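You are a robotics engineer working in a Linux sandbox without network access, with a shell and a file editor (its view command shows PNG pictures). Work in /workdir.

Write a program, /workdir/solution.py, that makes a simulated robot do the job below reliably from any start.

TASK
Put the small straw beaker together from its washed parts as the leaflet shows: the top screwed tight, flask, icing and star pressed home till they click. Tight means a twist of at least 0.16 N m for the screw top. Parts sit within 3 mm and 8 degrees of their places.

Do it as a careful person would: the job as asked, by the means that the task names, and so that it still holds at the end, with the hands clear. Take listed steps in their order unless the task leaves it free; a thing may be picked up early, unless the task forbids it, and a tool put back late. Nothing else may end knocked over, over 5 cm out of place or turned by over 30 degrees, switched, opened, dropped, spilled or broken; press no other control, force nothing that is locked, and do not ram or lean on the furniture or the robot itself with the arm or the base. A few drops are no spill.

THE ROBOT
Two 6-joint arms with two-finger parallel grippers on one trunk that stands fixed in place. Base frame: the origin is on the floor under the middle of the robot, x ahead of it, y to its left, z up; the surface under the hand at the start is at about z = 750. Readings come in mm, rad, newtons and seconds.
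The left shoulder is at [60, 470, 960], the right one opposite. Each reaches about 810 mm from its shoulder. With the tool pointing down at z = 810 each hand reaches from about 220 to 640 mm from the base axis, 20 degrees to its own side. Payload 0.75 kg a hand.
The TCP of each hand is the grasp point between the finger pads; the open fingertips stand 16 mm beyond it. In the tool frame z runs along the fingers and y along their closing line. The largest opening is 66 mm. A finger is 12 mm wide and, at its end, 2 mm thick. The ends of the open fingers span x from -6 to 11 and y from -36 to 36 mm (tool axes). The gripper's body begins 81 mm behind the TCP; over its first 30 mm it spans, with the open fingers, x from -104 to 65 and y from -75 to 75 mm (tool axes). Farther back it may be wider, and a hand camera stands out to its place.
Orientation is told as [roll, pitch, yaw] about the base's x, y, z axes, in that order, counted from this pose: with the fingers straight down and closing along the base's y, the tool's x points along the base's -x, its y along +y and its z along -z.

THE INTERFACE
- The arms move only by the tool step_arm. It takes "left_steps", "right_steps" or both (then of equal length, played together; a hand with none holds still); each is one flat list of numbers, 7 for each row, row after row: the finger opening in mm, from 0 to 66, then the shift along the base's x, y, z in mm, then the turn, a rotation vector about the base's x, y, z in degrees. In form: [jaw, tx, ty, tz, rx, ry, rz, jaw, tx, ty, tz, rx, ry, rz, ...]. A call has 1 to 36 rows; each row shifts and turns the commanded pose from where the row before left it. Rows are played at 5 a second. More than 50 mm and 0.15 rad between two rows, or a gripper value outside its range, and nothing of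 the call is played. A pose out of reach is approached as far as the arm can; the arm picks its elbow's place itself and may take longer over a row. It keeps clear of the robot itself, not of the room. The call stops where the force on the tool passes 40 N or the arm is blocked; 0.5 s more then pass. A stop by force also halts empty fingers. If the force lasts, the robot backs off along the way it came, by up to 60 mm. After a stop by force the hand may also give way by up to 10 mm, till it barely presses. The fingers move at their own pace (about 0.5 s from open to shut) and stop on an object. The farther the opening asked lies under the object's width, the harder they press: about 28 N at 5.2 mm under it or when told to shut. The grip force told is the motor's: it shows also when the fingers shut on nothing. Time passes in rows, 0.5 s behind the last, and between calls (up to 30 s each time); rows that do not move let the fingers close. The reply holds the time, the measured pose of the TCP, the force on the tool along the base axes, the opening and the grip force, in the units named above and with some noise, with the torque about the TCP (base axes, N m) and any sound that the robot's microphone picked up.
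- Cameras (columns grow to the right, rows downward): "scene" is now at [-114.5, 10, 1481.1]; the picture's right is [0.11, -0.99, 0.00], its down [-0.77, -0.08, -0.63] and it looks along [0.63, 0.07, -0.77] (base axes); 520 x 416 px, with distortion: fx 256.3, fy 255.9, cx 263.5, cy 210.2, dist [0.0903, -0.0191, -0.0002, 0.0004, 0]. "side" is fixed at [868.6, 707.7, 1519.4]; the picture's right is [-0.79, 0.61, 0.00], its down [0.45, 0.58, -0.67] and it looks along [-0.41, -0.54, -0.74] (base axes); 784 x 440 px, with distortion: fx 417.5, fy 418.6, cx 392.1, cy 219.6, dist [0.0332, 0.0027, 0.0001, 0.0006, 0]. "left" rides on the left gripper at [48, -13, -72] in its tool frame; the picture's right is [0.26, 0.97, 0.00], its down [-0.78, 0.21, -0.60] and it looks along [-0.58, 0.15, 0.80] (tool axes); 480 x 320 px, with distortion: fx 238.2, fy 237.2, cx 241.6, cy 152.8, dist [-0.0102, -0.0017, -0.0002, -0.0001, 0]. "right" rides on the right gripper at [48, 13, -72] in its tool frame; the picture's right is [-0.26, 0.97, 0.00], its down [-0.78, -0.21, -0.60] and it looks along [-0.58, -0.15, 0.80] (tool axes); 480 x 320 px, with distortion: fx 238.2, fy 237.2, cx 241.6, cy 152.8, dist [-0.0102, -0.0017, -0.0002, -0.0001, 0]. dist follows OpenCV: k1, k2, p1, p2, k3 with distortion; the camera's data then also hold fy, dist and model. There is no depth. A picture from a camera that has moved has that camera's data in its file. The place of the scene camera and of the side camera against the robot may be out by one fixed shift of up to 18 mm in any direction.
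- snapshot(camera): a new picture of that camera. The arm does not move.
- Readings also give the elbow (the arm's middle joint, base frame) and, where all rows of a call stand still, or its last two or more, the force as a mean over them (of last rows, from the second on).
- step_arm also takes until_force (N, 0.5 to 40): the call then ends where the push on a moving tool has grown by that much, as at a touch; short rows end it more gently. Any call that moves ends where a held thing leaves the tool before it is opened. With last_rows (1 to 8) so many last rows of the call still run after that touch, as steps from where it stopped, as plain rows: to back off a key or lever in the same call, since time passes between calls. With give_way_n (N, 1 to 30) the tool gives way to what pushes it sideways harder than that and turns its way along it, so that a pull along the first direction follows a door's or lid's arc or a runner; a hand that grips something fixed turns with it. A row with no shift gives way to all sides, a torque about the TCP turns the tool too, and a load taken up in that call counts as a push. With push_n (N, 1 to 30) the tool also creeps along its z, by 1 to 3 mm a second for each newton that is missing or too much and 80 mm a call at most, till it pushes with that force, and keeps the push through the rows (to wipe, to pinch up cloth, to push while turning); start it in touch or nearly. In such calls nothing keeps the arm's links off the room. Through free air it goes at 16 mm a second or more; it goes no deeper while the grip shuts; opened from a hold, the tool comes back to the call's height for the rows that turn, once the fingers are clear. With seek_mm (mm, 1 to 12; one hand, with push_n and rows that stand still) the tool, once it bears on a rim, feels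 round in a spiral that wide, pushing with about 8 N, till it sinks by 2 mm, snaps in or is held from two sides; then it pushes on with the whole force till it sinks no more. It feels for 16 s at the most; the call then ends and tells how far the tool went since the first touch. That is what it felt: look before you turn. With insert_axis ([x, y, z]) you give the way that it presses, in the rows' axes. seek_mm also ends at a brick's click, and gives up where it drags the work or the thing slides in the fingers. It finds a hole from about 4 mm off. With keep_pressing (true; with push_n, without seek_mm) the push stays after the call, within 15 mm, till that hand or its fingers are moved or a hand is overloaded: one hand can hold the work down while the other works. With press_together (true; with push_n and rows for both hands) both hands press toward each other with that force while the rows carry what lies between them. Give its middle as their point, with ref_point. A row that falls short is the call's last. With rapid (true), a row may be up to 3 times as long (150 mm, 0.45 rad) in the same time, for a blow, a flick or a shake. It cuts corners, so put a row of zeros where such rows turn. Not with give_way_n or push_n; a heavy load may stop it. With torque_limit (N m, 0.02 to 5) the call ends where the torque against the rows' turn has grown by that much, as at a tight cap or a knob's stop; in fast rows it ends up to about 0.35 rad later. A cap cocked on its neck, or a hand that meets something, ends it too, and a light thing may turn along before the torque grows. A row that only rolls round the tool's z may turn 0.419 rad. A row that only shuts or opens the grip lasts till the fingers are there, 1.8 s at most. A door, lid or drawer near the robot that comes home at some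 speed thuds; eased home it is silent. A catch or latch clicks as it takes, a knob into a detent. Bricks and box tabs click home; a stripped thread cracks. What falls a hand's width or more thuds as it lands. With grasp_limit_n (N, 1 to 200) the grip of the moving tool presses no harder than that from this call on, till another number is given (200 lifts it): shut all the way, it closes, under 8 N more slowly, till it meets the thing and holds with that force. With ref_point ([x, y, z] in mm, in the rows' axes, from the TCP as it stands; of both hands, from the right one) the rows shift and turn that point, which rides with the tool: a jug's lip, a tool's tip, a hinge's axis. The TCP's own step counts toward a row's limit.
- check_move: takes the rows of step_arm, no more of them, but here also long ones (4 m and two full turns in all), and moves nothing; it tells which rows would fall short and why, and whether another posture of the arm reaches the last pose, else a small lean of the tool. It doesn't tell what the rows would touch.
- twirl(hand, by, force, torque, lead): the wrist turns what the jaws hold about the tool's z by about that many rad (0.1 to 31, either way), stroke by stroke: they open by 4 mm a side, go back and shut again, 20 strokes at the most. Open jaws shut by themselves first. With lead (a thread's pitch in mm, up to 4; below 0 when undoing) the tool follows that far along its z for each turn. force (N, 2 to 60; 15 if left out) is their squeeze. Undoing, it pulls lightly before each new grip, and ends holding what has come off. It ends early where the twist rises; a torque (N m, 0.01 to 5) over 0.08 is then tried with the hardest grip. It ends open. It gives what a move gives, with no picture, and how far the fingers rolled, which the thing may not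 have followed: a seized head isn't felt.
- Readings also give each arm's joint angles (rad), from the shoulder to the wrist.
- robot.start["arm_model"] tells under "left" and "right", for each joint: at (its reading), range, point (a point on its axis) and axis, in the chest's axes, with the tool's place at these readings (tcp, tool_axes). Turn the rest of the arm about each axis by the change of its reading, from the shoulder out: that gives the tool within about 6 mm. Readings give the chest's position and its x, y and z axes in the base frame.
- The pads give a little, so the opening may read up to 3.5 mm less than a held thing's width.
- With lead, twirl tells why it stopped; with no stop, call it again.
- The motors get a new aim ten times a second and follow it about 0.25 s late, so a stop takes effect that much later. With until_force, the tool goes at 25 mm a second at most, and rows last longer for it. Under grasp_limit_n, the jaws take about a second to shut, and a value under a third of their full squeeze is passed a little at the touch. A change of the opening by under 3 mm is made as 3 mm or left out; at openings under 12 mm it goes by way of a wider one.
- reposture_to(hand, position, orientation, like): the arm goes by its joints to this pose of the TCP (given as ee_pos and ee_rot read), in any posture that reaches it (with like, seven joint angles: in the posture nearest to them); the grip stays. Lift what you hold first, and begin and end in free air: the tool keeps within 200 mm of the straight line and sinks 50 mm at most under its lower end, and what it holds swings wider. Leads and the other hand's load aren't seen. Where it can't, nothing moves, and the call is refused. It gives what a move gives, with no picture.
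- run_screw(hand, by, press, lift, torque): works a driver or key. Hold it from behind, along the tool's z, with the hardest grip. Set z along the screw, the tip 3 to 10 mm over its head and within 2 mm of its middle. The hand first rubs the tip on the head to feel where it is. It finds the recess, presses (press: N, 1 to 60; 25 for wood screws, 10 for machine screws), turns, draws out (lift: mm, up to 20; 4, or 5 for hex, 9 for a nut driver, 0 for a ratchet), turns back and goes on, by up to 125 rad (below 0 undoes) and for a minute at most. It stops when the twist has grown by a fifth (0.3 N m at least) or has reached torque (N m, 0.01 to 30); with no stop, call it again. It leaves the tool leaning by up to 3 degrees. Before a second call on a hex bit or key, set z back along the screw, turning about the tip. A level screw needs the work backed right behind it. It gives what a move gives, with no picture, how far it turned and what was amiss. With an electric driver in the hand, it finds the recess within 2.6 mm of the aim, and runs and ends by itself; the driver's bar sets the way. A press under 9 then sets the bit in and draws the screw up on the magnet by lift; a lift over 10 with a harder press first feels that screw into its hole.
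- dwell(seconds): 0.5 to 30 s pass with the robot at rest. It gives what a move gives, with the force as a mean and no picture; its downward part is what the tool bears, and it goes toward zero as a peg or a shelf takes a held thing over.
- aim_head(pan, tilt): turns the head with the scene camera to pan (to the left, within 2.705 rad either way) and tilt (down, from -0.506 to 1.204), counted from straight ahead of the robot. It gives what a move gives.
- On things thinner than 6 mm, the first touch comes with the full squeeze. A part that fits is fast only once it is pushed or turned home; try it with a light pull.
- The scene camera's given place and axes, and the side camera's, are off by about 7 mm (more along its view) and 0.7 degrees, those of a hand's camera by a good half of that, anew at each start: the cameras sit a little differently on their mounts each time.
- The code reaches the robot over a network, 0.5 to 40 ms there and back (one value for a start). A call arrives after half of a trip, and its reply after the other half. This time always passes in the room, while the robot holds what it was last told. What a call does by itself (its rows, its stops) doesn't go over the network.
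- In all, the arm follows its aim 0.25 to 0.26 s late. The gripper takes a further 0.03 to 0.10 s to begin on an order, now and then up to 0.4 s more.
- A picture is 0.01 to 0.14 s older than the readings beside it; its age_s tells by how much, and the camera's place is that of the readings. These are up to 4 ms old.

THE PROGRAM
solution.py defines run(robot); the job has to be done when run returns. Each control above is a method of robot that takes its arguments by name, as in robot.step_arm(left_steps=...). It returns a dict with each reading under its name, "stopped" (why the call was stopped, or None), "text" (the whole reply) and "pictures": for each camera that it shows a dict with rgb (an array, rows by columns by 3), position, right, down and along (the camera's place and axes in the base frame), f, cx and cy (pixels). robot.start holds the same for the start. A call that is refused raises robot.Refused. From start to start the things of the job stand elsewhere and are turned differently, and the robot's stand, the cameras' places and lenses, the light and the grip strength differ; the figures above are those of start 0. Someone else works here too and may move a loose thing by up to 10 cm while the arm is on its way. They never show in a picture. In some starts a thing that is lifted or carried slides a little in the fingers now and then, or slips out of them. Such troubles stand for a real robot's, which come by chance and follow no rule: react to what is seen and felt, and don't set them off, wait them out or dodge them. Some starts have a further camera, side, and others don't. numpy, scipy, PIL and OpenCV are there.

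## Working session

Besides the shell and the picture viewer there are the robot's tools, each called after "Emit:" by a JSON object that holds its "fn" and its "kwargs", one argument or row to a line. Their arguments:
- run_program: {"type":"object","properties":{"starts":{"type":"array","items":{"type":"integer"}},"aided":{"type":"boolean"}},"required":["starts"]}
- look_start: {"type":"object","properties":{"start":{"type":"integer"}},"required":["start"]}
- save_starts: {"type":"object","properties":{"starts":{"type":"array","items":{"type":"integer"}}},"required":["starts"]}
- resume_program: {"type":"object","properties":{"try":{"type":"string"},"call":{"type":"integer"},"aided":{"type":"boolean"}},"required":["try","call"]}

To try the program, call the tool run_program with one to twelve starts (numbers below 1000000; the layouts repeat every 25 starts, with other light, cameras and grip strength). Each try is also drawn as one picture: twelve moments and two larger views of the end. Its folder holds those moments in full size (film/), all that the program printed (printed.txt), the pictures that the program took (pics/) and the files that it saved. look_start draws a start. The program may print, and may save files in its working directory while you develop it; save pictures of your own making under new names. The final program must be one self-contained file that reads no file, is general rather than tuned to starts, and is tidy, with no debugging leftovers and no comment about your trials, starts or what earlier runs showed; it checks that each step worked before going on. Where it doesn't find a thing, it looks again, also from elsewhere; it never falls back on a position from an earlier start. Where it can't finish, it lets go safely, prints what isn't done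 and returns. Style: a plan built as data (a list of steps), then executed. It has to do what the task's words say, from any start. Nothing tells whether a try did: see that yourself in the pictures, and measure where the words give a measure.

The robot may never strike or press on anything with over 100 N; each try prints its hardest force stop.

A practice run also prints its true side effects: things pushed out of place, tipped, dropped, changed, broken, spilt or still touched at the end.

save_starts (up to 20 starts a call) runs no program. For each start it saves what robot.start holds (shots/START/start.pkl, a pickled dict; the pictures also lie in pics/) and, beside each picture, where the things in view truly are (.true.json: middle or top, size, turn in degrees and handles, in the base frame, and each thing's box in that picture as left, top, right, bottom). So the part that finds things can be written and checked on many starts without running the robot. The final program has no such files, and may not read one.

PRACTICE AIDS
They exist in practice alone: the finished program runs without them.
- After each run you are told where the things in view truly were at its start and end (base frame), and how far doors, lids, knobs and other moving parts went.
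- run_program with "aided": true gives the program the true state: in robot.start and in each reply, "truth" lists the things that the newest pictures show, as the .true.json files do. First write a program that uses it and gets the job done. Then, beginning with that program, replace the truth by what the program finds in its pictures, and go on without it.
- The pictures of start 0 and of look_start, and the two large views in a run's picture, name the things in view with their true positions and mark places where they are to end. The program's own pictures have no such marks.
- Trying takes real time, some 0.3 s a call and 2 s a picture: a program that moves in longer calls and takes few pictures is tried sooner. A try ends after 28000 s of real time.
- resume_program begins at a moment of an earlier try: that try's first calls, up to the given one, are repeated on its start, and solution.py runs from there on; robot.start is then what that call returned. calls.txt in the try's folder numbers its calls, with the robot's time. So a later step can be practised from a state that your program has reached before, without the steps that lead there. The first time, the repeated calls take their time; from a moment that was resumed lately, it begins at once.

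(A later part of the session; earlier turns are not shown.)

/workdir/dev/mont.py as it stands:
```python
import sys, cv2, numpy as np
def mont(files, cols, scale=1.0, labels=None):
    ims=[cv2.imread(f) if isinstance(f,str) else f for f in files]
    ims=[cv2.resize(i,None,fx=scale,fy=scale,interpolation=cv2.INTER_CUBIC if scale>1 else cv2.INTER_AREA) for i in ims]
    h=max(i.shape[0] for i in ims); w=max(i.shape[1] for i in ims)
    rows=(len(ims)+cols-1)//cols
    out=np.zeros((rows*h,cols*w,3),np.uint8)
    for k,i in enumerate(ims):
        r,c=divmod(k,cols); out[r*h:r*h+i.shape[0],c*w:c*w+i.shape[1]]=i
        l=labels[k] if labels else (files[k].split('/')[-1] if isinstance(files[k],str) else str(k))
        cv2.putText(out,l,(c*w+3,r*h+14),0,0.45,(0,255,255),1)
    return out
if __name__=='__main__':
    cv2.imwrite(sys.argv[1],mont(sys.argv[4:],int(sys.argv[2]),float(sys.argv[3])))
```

View /workdir/runs/074_start523/film.png

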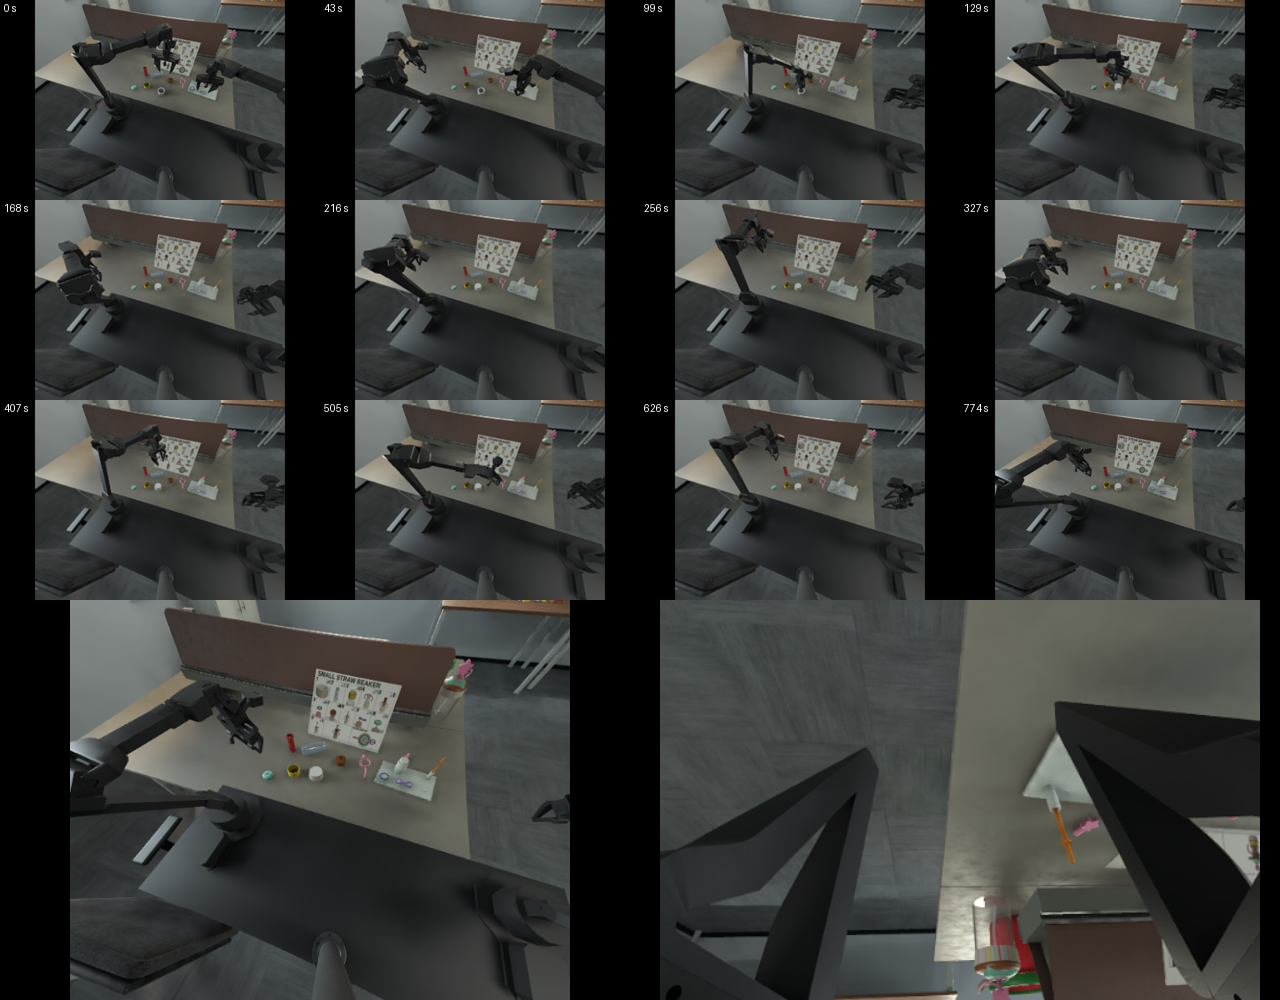

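```bash
cd /workdir; R=runs/074_start523/pics; python dev/mont.py view/a.png 3 1 $R/035_left.png $R/053_left.png $R/059_left.png $R/062_left.png $R/064_left.png $R/067_left.png; sed -n 50,62p runs/074_start523/calls.txt | cut -c1-250
```

```text
50 121.3 s step_arm
51 121.4 s snapshot
52 124.6 s step_arm
53 124.7 s snapshot
54 129.0 s step_arm
55 129.0 s snapshot
56 131.5 s step_arm
57 131.5 s snapshot
58 133.4 s step_arm
59 133.5 s snapshot
60 136.6 s step_arm
61 136.6 s snapshot
62 140.2 s step_arm
```

View /workdir/view/a.png

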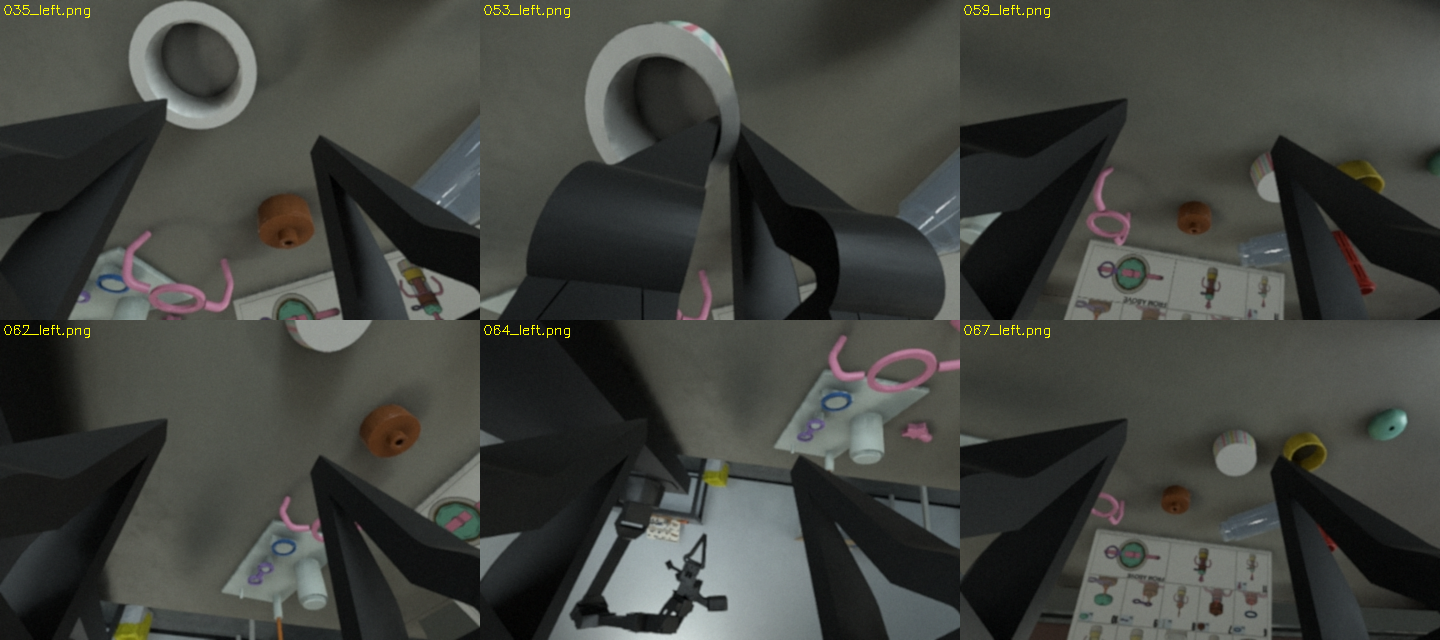

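```bash
cd /workdir; cat src/d_find.py src/f_grasp.py
```

```text
# ---------------------------------------------------------------- finding things

WHOLE_TABLE = ((200, -560), (860, 800))
UNSETTLED = (15, 15, 5, 12 * DEG, 12 * DEG, 15 * DEG)
RACKED = (3, 3, 0.5, DEG, DEG, 3 * DEG)
LANDMARKS = ("band", "top", "icing", "sieve", "seal")


def background(level, hidden):
    """The level round each pixel: a wide median that hidden pixels do not sway."""
    small = cv2.resize(level, None, fx=0.25, fy=0.25, interpolation=cv2.INTER_AREA)
    low, span = small.min(), np.ptp(small) + 1e-3
    steps = np.where(hidden[::4, ::4], np.indices(small.shape).sum(0) % 2, (small - low) / span) * 255
    return cv2.resize(cv2.medianBlur(steps.astype(np.uint8), 41) * (span / 255) + low, level.shape[::-1])


class Evidence:
    """How much each pixel of a view looks like a part, where nothing known is in the picture."""

    def __init__(self, view, part, known=()):
        self.view, self.camera = view, view.camera()
        hidden = cv2.dilate(view.mask(*view.hands, *known), np.ones((5, 5))) > 0
        if part.colour is None:
            level = cv2.GaussianBlur(part.stands_out(view.rgb), None, 1)
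            looks = np.clip((level - background(level, hidden)) / 0.35, 0, 1)
        else:
            looks = likeness(view.rgb, part)
        self.map = np.dstack([looks * ~hidden, ~hidden]).astype(np.float32)

    def at(self, points):
        """The likeness and the visibility of points, both weighted by how large they are seen."""
        seen = apply(inverse(self.camera), points).astype(np.float32)
        pixels = self.view.project(seen).astype(np.float32)
        size = (seen[..., 2:] > 30) * (300 / np.maximum(seen[..., 2:], 250)) ** 2
        return cv2.remap(self.map, pixels, None, cv2.INTER_LINEAR) * size


def middle_of(part):
    return part.sparse.mean(0)


def resting(part, tilt, yaw, floor):
    """The part's pose as it rests on a floor, with its middle over the origin."""
    rotation = turn(yaw * Z) @ turn(tilt * DEG * X)
    return frame([*-(rotation @ middle_of(part))[:2], floor - (part.mesh.vertices @ rotation[2]).min()], rotation)


def likely_spots(evidence, part, area, floor, count):
    """The points of the area over which the pictures show the most of the part's looks."""
    height = apply(resting(part, part.rests[0], 0, floor), [0, 0, part.rim[1]] if part.rim else middle_of(part))[2]
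    grid = np.stack(np.meshgrid(*(np.arange(low, high, 4.0) for low, high in zip(*area)), height), -1)[:, :, 0]
    total = sum(each.at(grid) for each in evidence)
    if part.rim:
        off = np.hypot(*np.mgrid[-14:15, -14:15]) * 4 - part.rim[0]
        narrow, wide = (np.exp(-(off / width) ** 2) for width in (4, 12))
        share = cv2.filter2D(total[..., 0] / (total[..., 1] + 0.15), -1, narrow / narrow.sum() - 0.9 * wide / wide.sum())
    else:
        total = cv2.GaussianBlur(total, None, part.mesh.radius / 9)
        share = total[..., 0] / (total[..., 1] + 0.15)
    peaks = (share >= cv2.dilate(share, np.ones((15, 15)))) & (share > 0.02)
    return grid[peaks][np.argsort(-share[peaks])[:count]] * [1, 1, 0]


def likely_poses(evidence, part, spot, floor, tilts):
    """For each way to lie, the poses near the spot that cover most of the part's looks, as (share, pose)."""
    points = part.sparse[np.random.default_rng(0).permutation(len(part.sparse))[:70]]
    steps = [0] if part.rim else np.linspace(-0.6, 0.6, 11) * part.mesh.radius
    shifts = spot + np.array([(x, y, 0) for x in steps for y in steps])
    evidence = [each for each in evidence if each.at(shifts[None] + floor * Z)[..., 1].any()]
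    found = []
    for tilt in tilts if evidence else ():
        period = 2 * np.pi if tilt % 180 else part.symmetry
        poses = [resting(part, tilt, yaw, floor) for yaw in np.arange(0, period + 0.01, 10 * DEG)]
        clouds = np.vstack([apply(pose, points) + shifts[:, None] for pose in poses])
        total = sum(each.at(clouds) for each in evidence).mean(1).reshape(len(poses), -1, 2)
        share = total[..., 0] / (total[..., 1] + 0.1)
        merit = share * np.sqrt(total[..., 1])
        best = merit.max(1).argmax()
        for k in {best, (best + 18) % 36 if period > np.pi else best}:
            found.append((share[k, merit[k].argmax()], shifted(poses[k], shifts[merit[k].argmax()])))
    return found


def floors_under(part, spot, board):
    """The heights that a part may rest at there, and how flat it may lie on them."""
    beyond = (np.abs(apply(inverse(board.pose), spot)[:2]) - BOARD_HALF).max() if board else np.inf
    if beyond > part.mesh.radius + 15:
        return [TABLE], [RESTING]
    return [TABLE] * bool(beyond > -25) + [TABLE + BOARD_THICKNESS] * bool(beyond < 25), [RESTING, UNSETTLED]


def fitted(views, body, others, reaches=(14, 8, 4, 2)):
    """Fits the body from a rough guess; gives the share of its outline that is borne out."""
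    seeing = [view for view in views if view.shows(body)]
    return support(refine(seeing, [body], others, reaches, moving_views=False), body, doubt=20) if seeing else 0


def locate(views, part, things, area=WHOLE_TABLE):
    """Finds a part that lies loose, among the things known so far; None where nothing fits."""
    others = [body for body in things.values() if body.part is not part]
    masked = [body for body in others if part.colour is None or not (body.part.clear or body.part.name == "board")]
    evidence = [Evidence(view, part, masked) for view in views]
    tried = [(0.0, 0.0, None)]

    def attempt(share, pose, spread):
        body = Body(part, pose, spread)
        tried.append((fitted(views, body, others) - 0.06 * (spread is UNSETTLED), share, body))
        tried.sort(key=lambda entry: -entry[0])
        note(f"    guess {part.name} share {share:.2f} support {[e[0] for e in tried if e[2] is body][0]:.2f} at {body.centre.round()} axis {body.pose[:3, 2].round(2)}")  #dbg

    for spot in likely_spots(evidence, part, area, TABLE, 5):
        floors, spreads = floors_under(part, spot, things.get("board"))
        guesses = sorted((guess for floor in floors for guess in likely_poses(evidence, part, spot, floor, part.rests)),
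                         key=lambda guess: -guess[0])
        for share, pose in guesses[:5]:
            if share > max(0.1, 0.7 * guesses[0][0]):
                for spread in spreads:
                    attempt(share, pose, spread)
        if tried[0][0] > 0.6:
            return tried[0][2]
    random = np.random.default_rng(0)
    for _ in range(24):
        agreed, share, body = tried[0]
        if 0.2 < agreed < 0.6 and UNSETTLED in floors_under(part, body.centre, things.get("board"))[1]:
            jolted = body.anew(UNSETTLED)
            jolted.x[:6] = random.normal(size=6) * [3, 3, 3, 0.25, 0.25, 0.25]
            attempt(share, jolted.pose, UNSETTLED)
    agreed, share, body = tried[0]
    return body if agreed > (0.33 if part.colour and share > 0.3 else 0.48) else None


def sweep(terms, low, high):
    """The pose on the table, with x, y and yaw within bounds, that best suits the terms: (evidence, points, weights)."""
    random = np.random.default_rng(0)
    tries = random.uniform(low, high, (20000, 3))
    for spread in (20, 10, 4, 0):
        merit = 0
        for evidence, points, weights in terms:
            flat = (points[:, :2] @ [1, 1j]) * np.exp(1j * tries[:, 2:]) + tries[:, :2] @ [[1], [1j]]
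            placed = np.dstack([flat.real, flat.imag, 0 * flat.real + points[:, 2] + TABLE])
            total = sum(each.at(placed) for each in evidence)
            merit = merit + ((total[..., 0] - 0.2 * total[..., 1]) / (total[..., 1] + 0.2)) @ weights
        best = tries[np.argsort(-merit)[:40]]
        tries = np.repeat(best, 50, 0) + spread * random.normal(size=(2000, 3)) * [1, 1, 0.006]
    return frame([*best[0, :2], TABLE], turn(best[0, 2] * Z))


def locate_board(views):
    """The board, as a bright oblong with the colours of the racked parts in their places."""
    part = PARTS["board"]
    edge = np.array([(x, y) for x in (-1, -0.4, 0.4, 1) for y in (-1, 0, 1) if abs(x) == 1 or y])
    points = np.vstack([np.c_[edge * (BOARD_HALF + out), np.full(len(edge), height)] for out, height in ((-14, 8), (16, 0))])
    terms = [([Evidence(view, part) for view in views], points, np.repeat([1, -1], len(edge)))]
    for name in ON_BOARD:
        cloud = apply(ON_BOARD[name], PARTS[name].sparse)
        cloud = np.random.default_rng(0).permutation(cloud[cloud[:, 2] > 55 * (name == "straw")])[:8]
        terms.append(([Evidence(view, PARTS[name]) for view in views], cloud, np.ones(len(cloud))))
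    body = Body(part, sweep(terms, (*WHOLE_TABLE[0], -np.pi), (*WHOLE_TABLE[1], np.pi)))
    agreed = fitted(views, body, [])
    note(f"    board {body.centre} {agreed:.2f}")  #dbg
    return body if agreed > 0.35 else None


def locate_racked(views, name, things):
    """A part in its own place on the board; None if it is not there."""
    body = Body(PARTS[name], things["board"].pose @ ON_BOARD[name], RACKED)
    return body if fitted(views, body, [other for other in things.values() if other.part is not body.part]) > 0.3 else None


def locate_leaflet(views, things):
    """The leaflet, as the pose that has the most brightness on its sheet and the least next to it."""
    part = PARTS["leaflet"]
    across, up = np.array([(x, s) for x in (-235, -190, -60, 60, 190, 235) for s in (-25, 20, 150, 280)]).T
    points = np.c_[across, np.where(up > 0, 0.485, 1) * up, np.maximum(0.875 * up, 0)]
    weights = np.where((np.abs(across) < 210) & (up > 0), 1, -1)
    terms = [([Evidence(view, part, things.values()) for view in views], points, weights)]
    body = Body(part, sweep(terms, (400, -400, -2.4), (850, 700, -0.7)))
    agreed = fitted(views, body, list(things.values()))
    note(f"    leaflet {body.centre} {agreed:.2f}")  #dbg
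    return body if agreed > 0.3 else None


def rough_calibration(views):
    """Finds the round, coloured parts in each view alone and brings the arms to agree on where they stand."""
    matches, bodies = [], []
    for part in (PARTS[name] for name in LANDMARKS):
        floor = TABLE + ON_BOARD.get(part.name, np.eye(4))[2, 3]
        sightings = []
        for view in views:
            evidence = [Evidence(view, part)]
            for spot in likely_spots(evidence, part, WHOLE_TABLE, floor, 2):
                for _, pose in likely_poses(evidence, part, spot, floor, [0]):
                    body = Body(part, pose, (20, 20, 8, 3 * DEG, 3 * DEG, 1e-3))
                    found = refine([view], [body], [], (10, 5, 2), moving_views=False)
                    if support(found, body, doubt=12) > 0.45:
                        sightings.append((pose[:3, 3] * [1, 1, 0], found[0]))
        if sightings:
            groups = [{id(m.view): (spot, m) for spot, m in sightings[::-1] if np.linalg.norm(spot - middle) < 55}.values()
                      for middle, _ in sightings]
            spots, group = zip(*max(groups, key=lambda group: sum(m.agreed().sum() for _, m in group)))
            bodies.append(Body(part, shifted(resting(part, 0, 0, floor), np.mean(spots, 0)), (30, 30, *RESTING[2:5], 1e-3)))
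            matches += [replace(m, body=bodies[-1]) for m in group]
            note(f"  landmark {part.name} {len(group)} of {len(sightings)} {[views.index(m.view) for m in group]}")  #dbg
    matches += [match(view, finger, [], 3) for view in views for finger in view.fingers]
    for tolerance in (30, 10, 4, 1.5):
        adjust(matches, [*views[0].calibrations.values(), *bodies], tolerance)
    calibrate(views, bodies, (10, 5, 3))


def calibrate(views, bodies, reaches, others=()):
    """Fits the arms' calibrations and the bodies to all views together."""
    for reach in reaches:
        matches = [match(view, body, [*bodies, *others], reach) for view in views for body in bodies if view.shows(body)]
        matches += [match(view, finger, [], 3) for view in views for finger in view.fingers]
        adjust(matches, [*views[0].calibrations.values(), *bodies, *views], max(reach / 3, 0.5))


def find_things(views):
    """Everything that the views show on the table; calibrates the arms on the way."""
    rough_calibration(views)
    things = {}

    def add(name, body):
        if body:
            things[name] = body

    add("board", locate_board(views))
    add("leaflet", locate_leaflet(views, things))
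    for name in ON_BOARD if "board" in things else ():
        add(name, locate_racked(views, name, things))
    for names in (("band", "top", "icing", "sieve"), ("collar", "star", "flask", "boot", *ON_BOARD)):
        for name in names:
            add(name, things.get(name) or locate(views, PARTS[name], things))
        bodies = [body for name, body in things.items() if name != "leaflet"]
        calibrate(views, bodies, (6, 3, 2), [body for body in things.values() if body not in bodies])
    return things


# ---------------------------------------------------------------- choosing grasps and viewpoints


@dataclass
class Hold:
    """A way to hold a part: its pose in the tool's frame."""
    grip: Grip
    pose: np.ndarray
    lean: float = 0.0
    spin: float = 0.0


@dataclass
class Move:
    """A grasp, and the pose that the part is to be set down in; stopovers are given if that is not yet its place."""
    cost: float
    part: Part
    arm: Arm
    hold: Hold
    opening: float
    place: np.ndarray
    stopovers: list = None


def holds_of(grips):
    for grip in grips:
        for lean, spin in itertools.product(grip.leans, grip.spins):
            rotation = turn(grip.cant * DEG * Y) @ tool_rotation(spin * DEG, lean * DEG)
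            contact = [grip.aside, grip.across, grip.height] + grip.closing * rotation[:, 1]
            tool = frame(contact - rotation @ grip.pad, rotation)
            yield Hold(grip, inverse(tool), lean, spin)


def best_opening(arm, joints, width, room, extras=(8, 14, 24)):
    """The opening round a part of that width that leaves the most room, and that room."""
    openings = sorted({min(OPEN, width + extra) for extra in extras}, reverse=True)
    gaps = [room.gap(arm, joints, opening) for opening in openings]
    best = int(np.argmax(np.round(gaps)))
    return openings[best], gaps[best]


def best_place(arm, part, hold, places, rise, room, margin=0.8):
    """The cost and the pose of the place that suits the hold best, coming down from rise above it."""
    options, across = [], heading(hold.pose[1, :2])
    for cost, place in places:
        lying = not part.symmetry and abs(place[2, 2]) < 0.99
        for spin in (-across, np.pi - across) if lying else (0,):
            tool = place @ frame(rotation=turn(spin * Z)) @ inverse(hold.pose)
            low, high = arm.solve(tool), arm.solve(shifted(tool, (rise + 15) * Z))
            if max(strain(low), strain(high)) < np.inf and np.abs(high - low).max() < 1.0:
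                cramped = (max(28 - platform_gap(apply(tool, HAND_PIECES[0].mesh.vertices)), 0) / 10) ** 2
                options.append((cost + cramped + max(strain(low), strain(high)), tool @ hold.pose, low, high))
    load = apply(hold.pose, part.sparse)
    for cost, place, low, high in sorted(options, key=lambda option: option[0]):
        opening = hold.grip.width + (0 if hold.grip.closing else 4)
        if (min(room.gap(arm, joints, opening) for joints in (low, (low + high) / 2)) > margin
                and room.gap(arm, high, opening, load) > 6):
            return cost, place
    return np.inf, None


def placer(part, places, rise, others):
    """best_place for a given arm and hold, worked out once; holds that differ by a round part's spin count as one."""
    room, known = Room(others), {}

    def placing(arm, hold):
        key = (arm.hand, id(hold.grip), hold.lean, hold.spin * bool(part.symmetry))
        if key not in known:
            known[key] = best_place(arm, part, hold, places, rise, room)
        return known[key]

    return placing


def best_grasp(arms, body, grips, others, placing=lambda arm, hold: (0, None), upright=1):
    """The best way to take hold of the body, counting in what placing it will cost; None if there is none.

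    upright is how much it matters that the fingers lie along the part's axis.
    """
    options = []
    for hold in holds_of(grips):
        tool = body.pose @ inverse(hold.pose)
        if tool[2, 2] < 0.05 and abs(tool[2, 1]) < 0.55:
            for arm in arms:
                joints = arm.solve(tool)
                leaning = upright * ((hold.lean / 40) ** 2 + (hold.lean < 0) * 0.5) + (1 - upright) * 3 * (1 + tool[2, 2])
                options.append((hold.grip.cost + leaning + strain(joints) + 12 * tool[2, 1] ** 2, arm, hold, tool, joints))
    own = apply(body.pose, body.part.cloud)
    room, whole = Room(others), Room([*others, own])
    best = Move(np.inf, body.part, None, None, 0, None)
    for cost, arm, hold, tool, joints in sorted(options, key=lambda option: option[0]):
        if cost >= best.cost:
            break
        if strain(arm.solve(backed_off(tool, 60))) == np.inf or whole.gap(arm, joints, hold.grip.width + 6) < 0.3:
            continue
        further, place = placing(arm, hold)
        if cost + further >= best.cost:
            continue
        opening, gap = best_opening(arm, joints, hold.grip.width, whole)
        above = [arm.solve(backed_off(tool, distance)) for distance in (12, 30, 60)]
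        gap = min(gap, room.gap(arm, joints, hold.grip.width) + 1, *(whole.gap(arm, each, opening) for each in above))
        if gap >= 0.5 and cost + further + 4 / gap < best.cost:
            best = Move(cost + further + 4 / gap, body.part, arm, hold, opening, place)
    return best if best.arm else None


def vantages(arm, point, room, elevation, distances):
    """For each heading the best posture from which the arm's camera sees the point: (cost, heading, joints)."""
    camera, found = arm.calibration.mount()[:3, 3], []
    for yaw in np.arange(-180, 180, 15) * DEG:
        options = []
        for ray, slope, distance in itertools.product((18, 28, 38), (-8, 0, 10, 20), distances):
            rotation = tool_rotation(yaw, (90 - elevation - slope - ray) * DEG)
            eye = point - distance * rotation @ [-np.sin(ray * DEG), 0, np.cos(ray * DEG)]
            joints = arm.solve(frame(eye - rotation @ (camera * [1, 0, 1]), rotation))
            options.append((strain(joints) + distance / 50 + (slope / 14) ** 2 + (ray == 18), joints, eye))
        for cost, joints, eye in sorted(options, key=lambda option: option[0]):
            if cost < np.inf and room.gap(arm, joints, OPEN) > 24 and not room.hides(eye, point, 48):
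                found.append((cost, yaw, joints))
                break
    return found


def two_vantages(arm, point, room, elevation, distances):
    """Two postures that see the point from different sides, the nearer one first; none if it is hidden."""
    pairs = [(a[0] + b[0] + 3 / (np.sin(a[1] - b[1]) ** 2 + 0.01), a[2], b[2])
             for a, b in itertools.combinations_with_replacement(vantages(arm, point, room, elevation, distances), 2)]
    return sorted(min(pairs, key=lambda pair: pair[0], default=[])[1:], key=lambda joints: np.abs(joints - arm.joints).sum())
```

View /workdir/runs/074_start520/film.png

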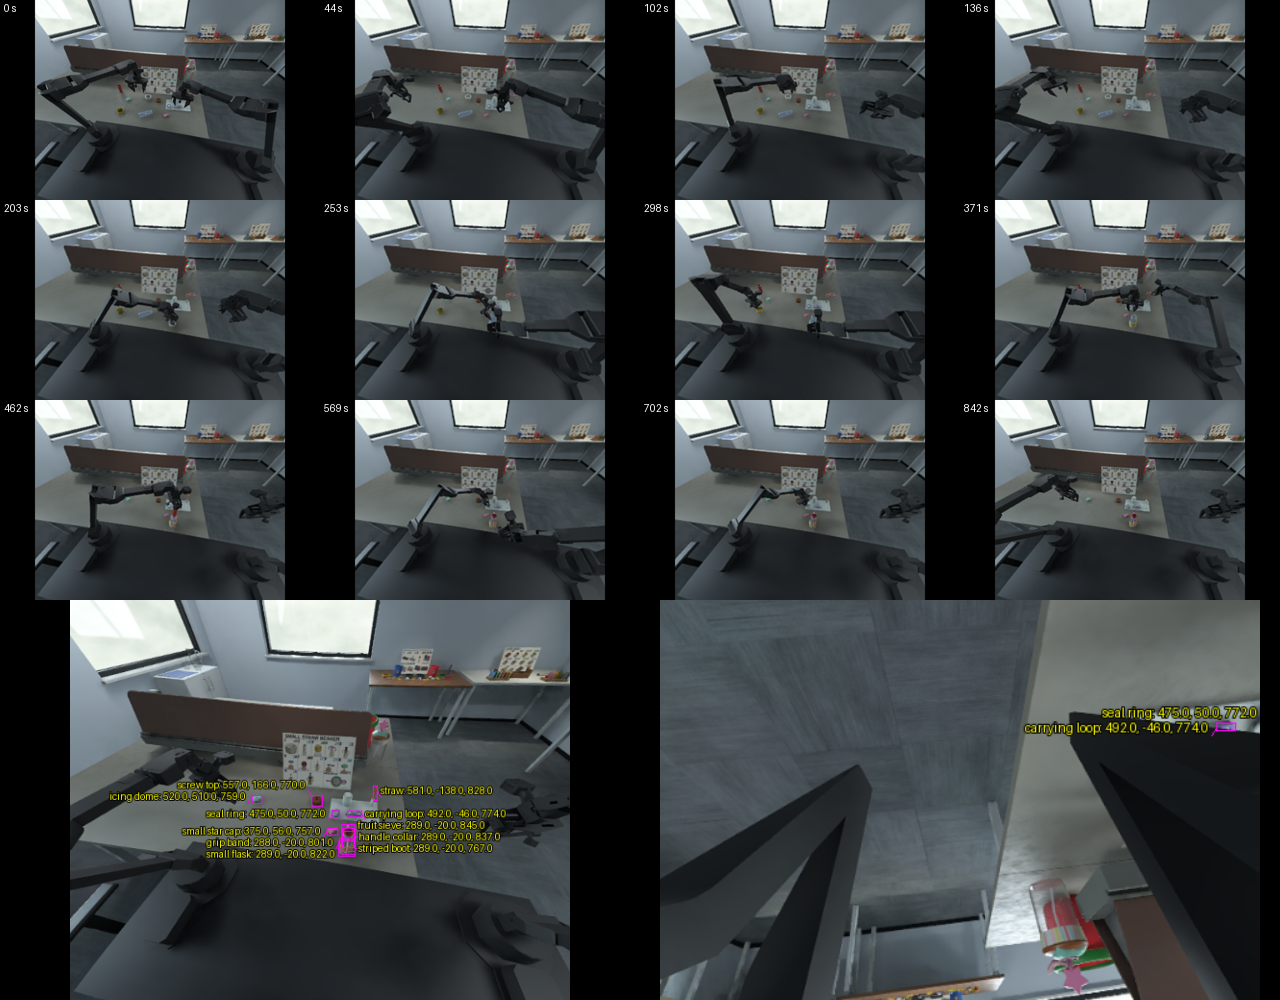

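```bash
cd /workdir; R=runs/074_start520/pics; ls -v $R | grep png | tr '\n' ' '; python dev/mont.py view/b.png 5 0.7 $(ls -v $R/*.png | tail -30)
```

```text
000_left.png 000_right.png 000_scene.png 000_side.png 005_left.png 008_left.png 010_left.png 012_left.png 015_left.png 017_left.png 020_right.png 022_right.png 025_right.png 027_right.png 030_right.png 032_right.png 035_left.png 037_left.png 040_left.png 042_left.png 045_left.png 047_left.png 050_right.png 052_right.png 055_right.png 057_right.png 059_right.png 062_right.png 065_left.png 085_left.png 088_left.png 103_left.png 106_left.png 127_left.png 134_right.png 136_right.png 137_left.png 176_left.png 177_right.png 180_left.png 204_left.png 215_right.png 217_right.png 218_left.png 242_left.png 243_right.png 246_right.png 273_right.png 282_left.png 284_left.png 285_right.png 310_right.png 311_left.png 313_left.png 336_left.png 349_right.png 351_right.png 352_left.png 397_left.png 398_right.png 400_left.png 440_left.png 458_left.png 485_left.png 514_left.png 517_left.png 558_left.png 588_left.png 618_left.png 642_left.png 668_left.png 694_left.png 717_left.png 748_left.png 750_left.png 752_left.png 782_left.png 
```

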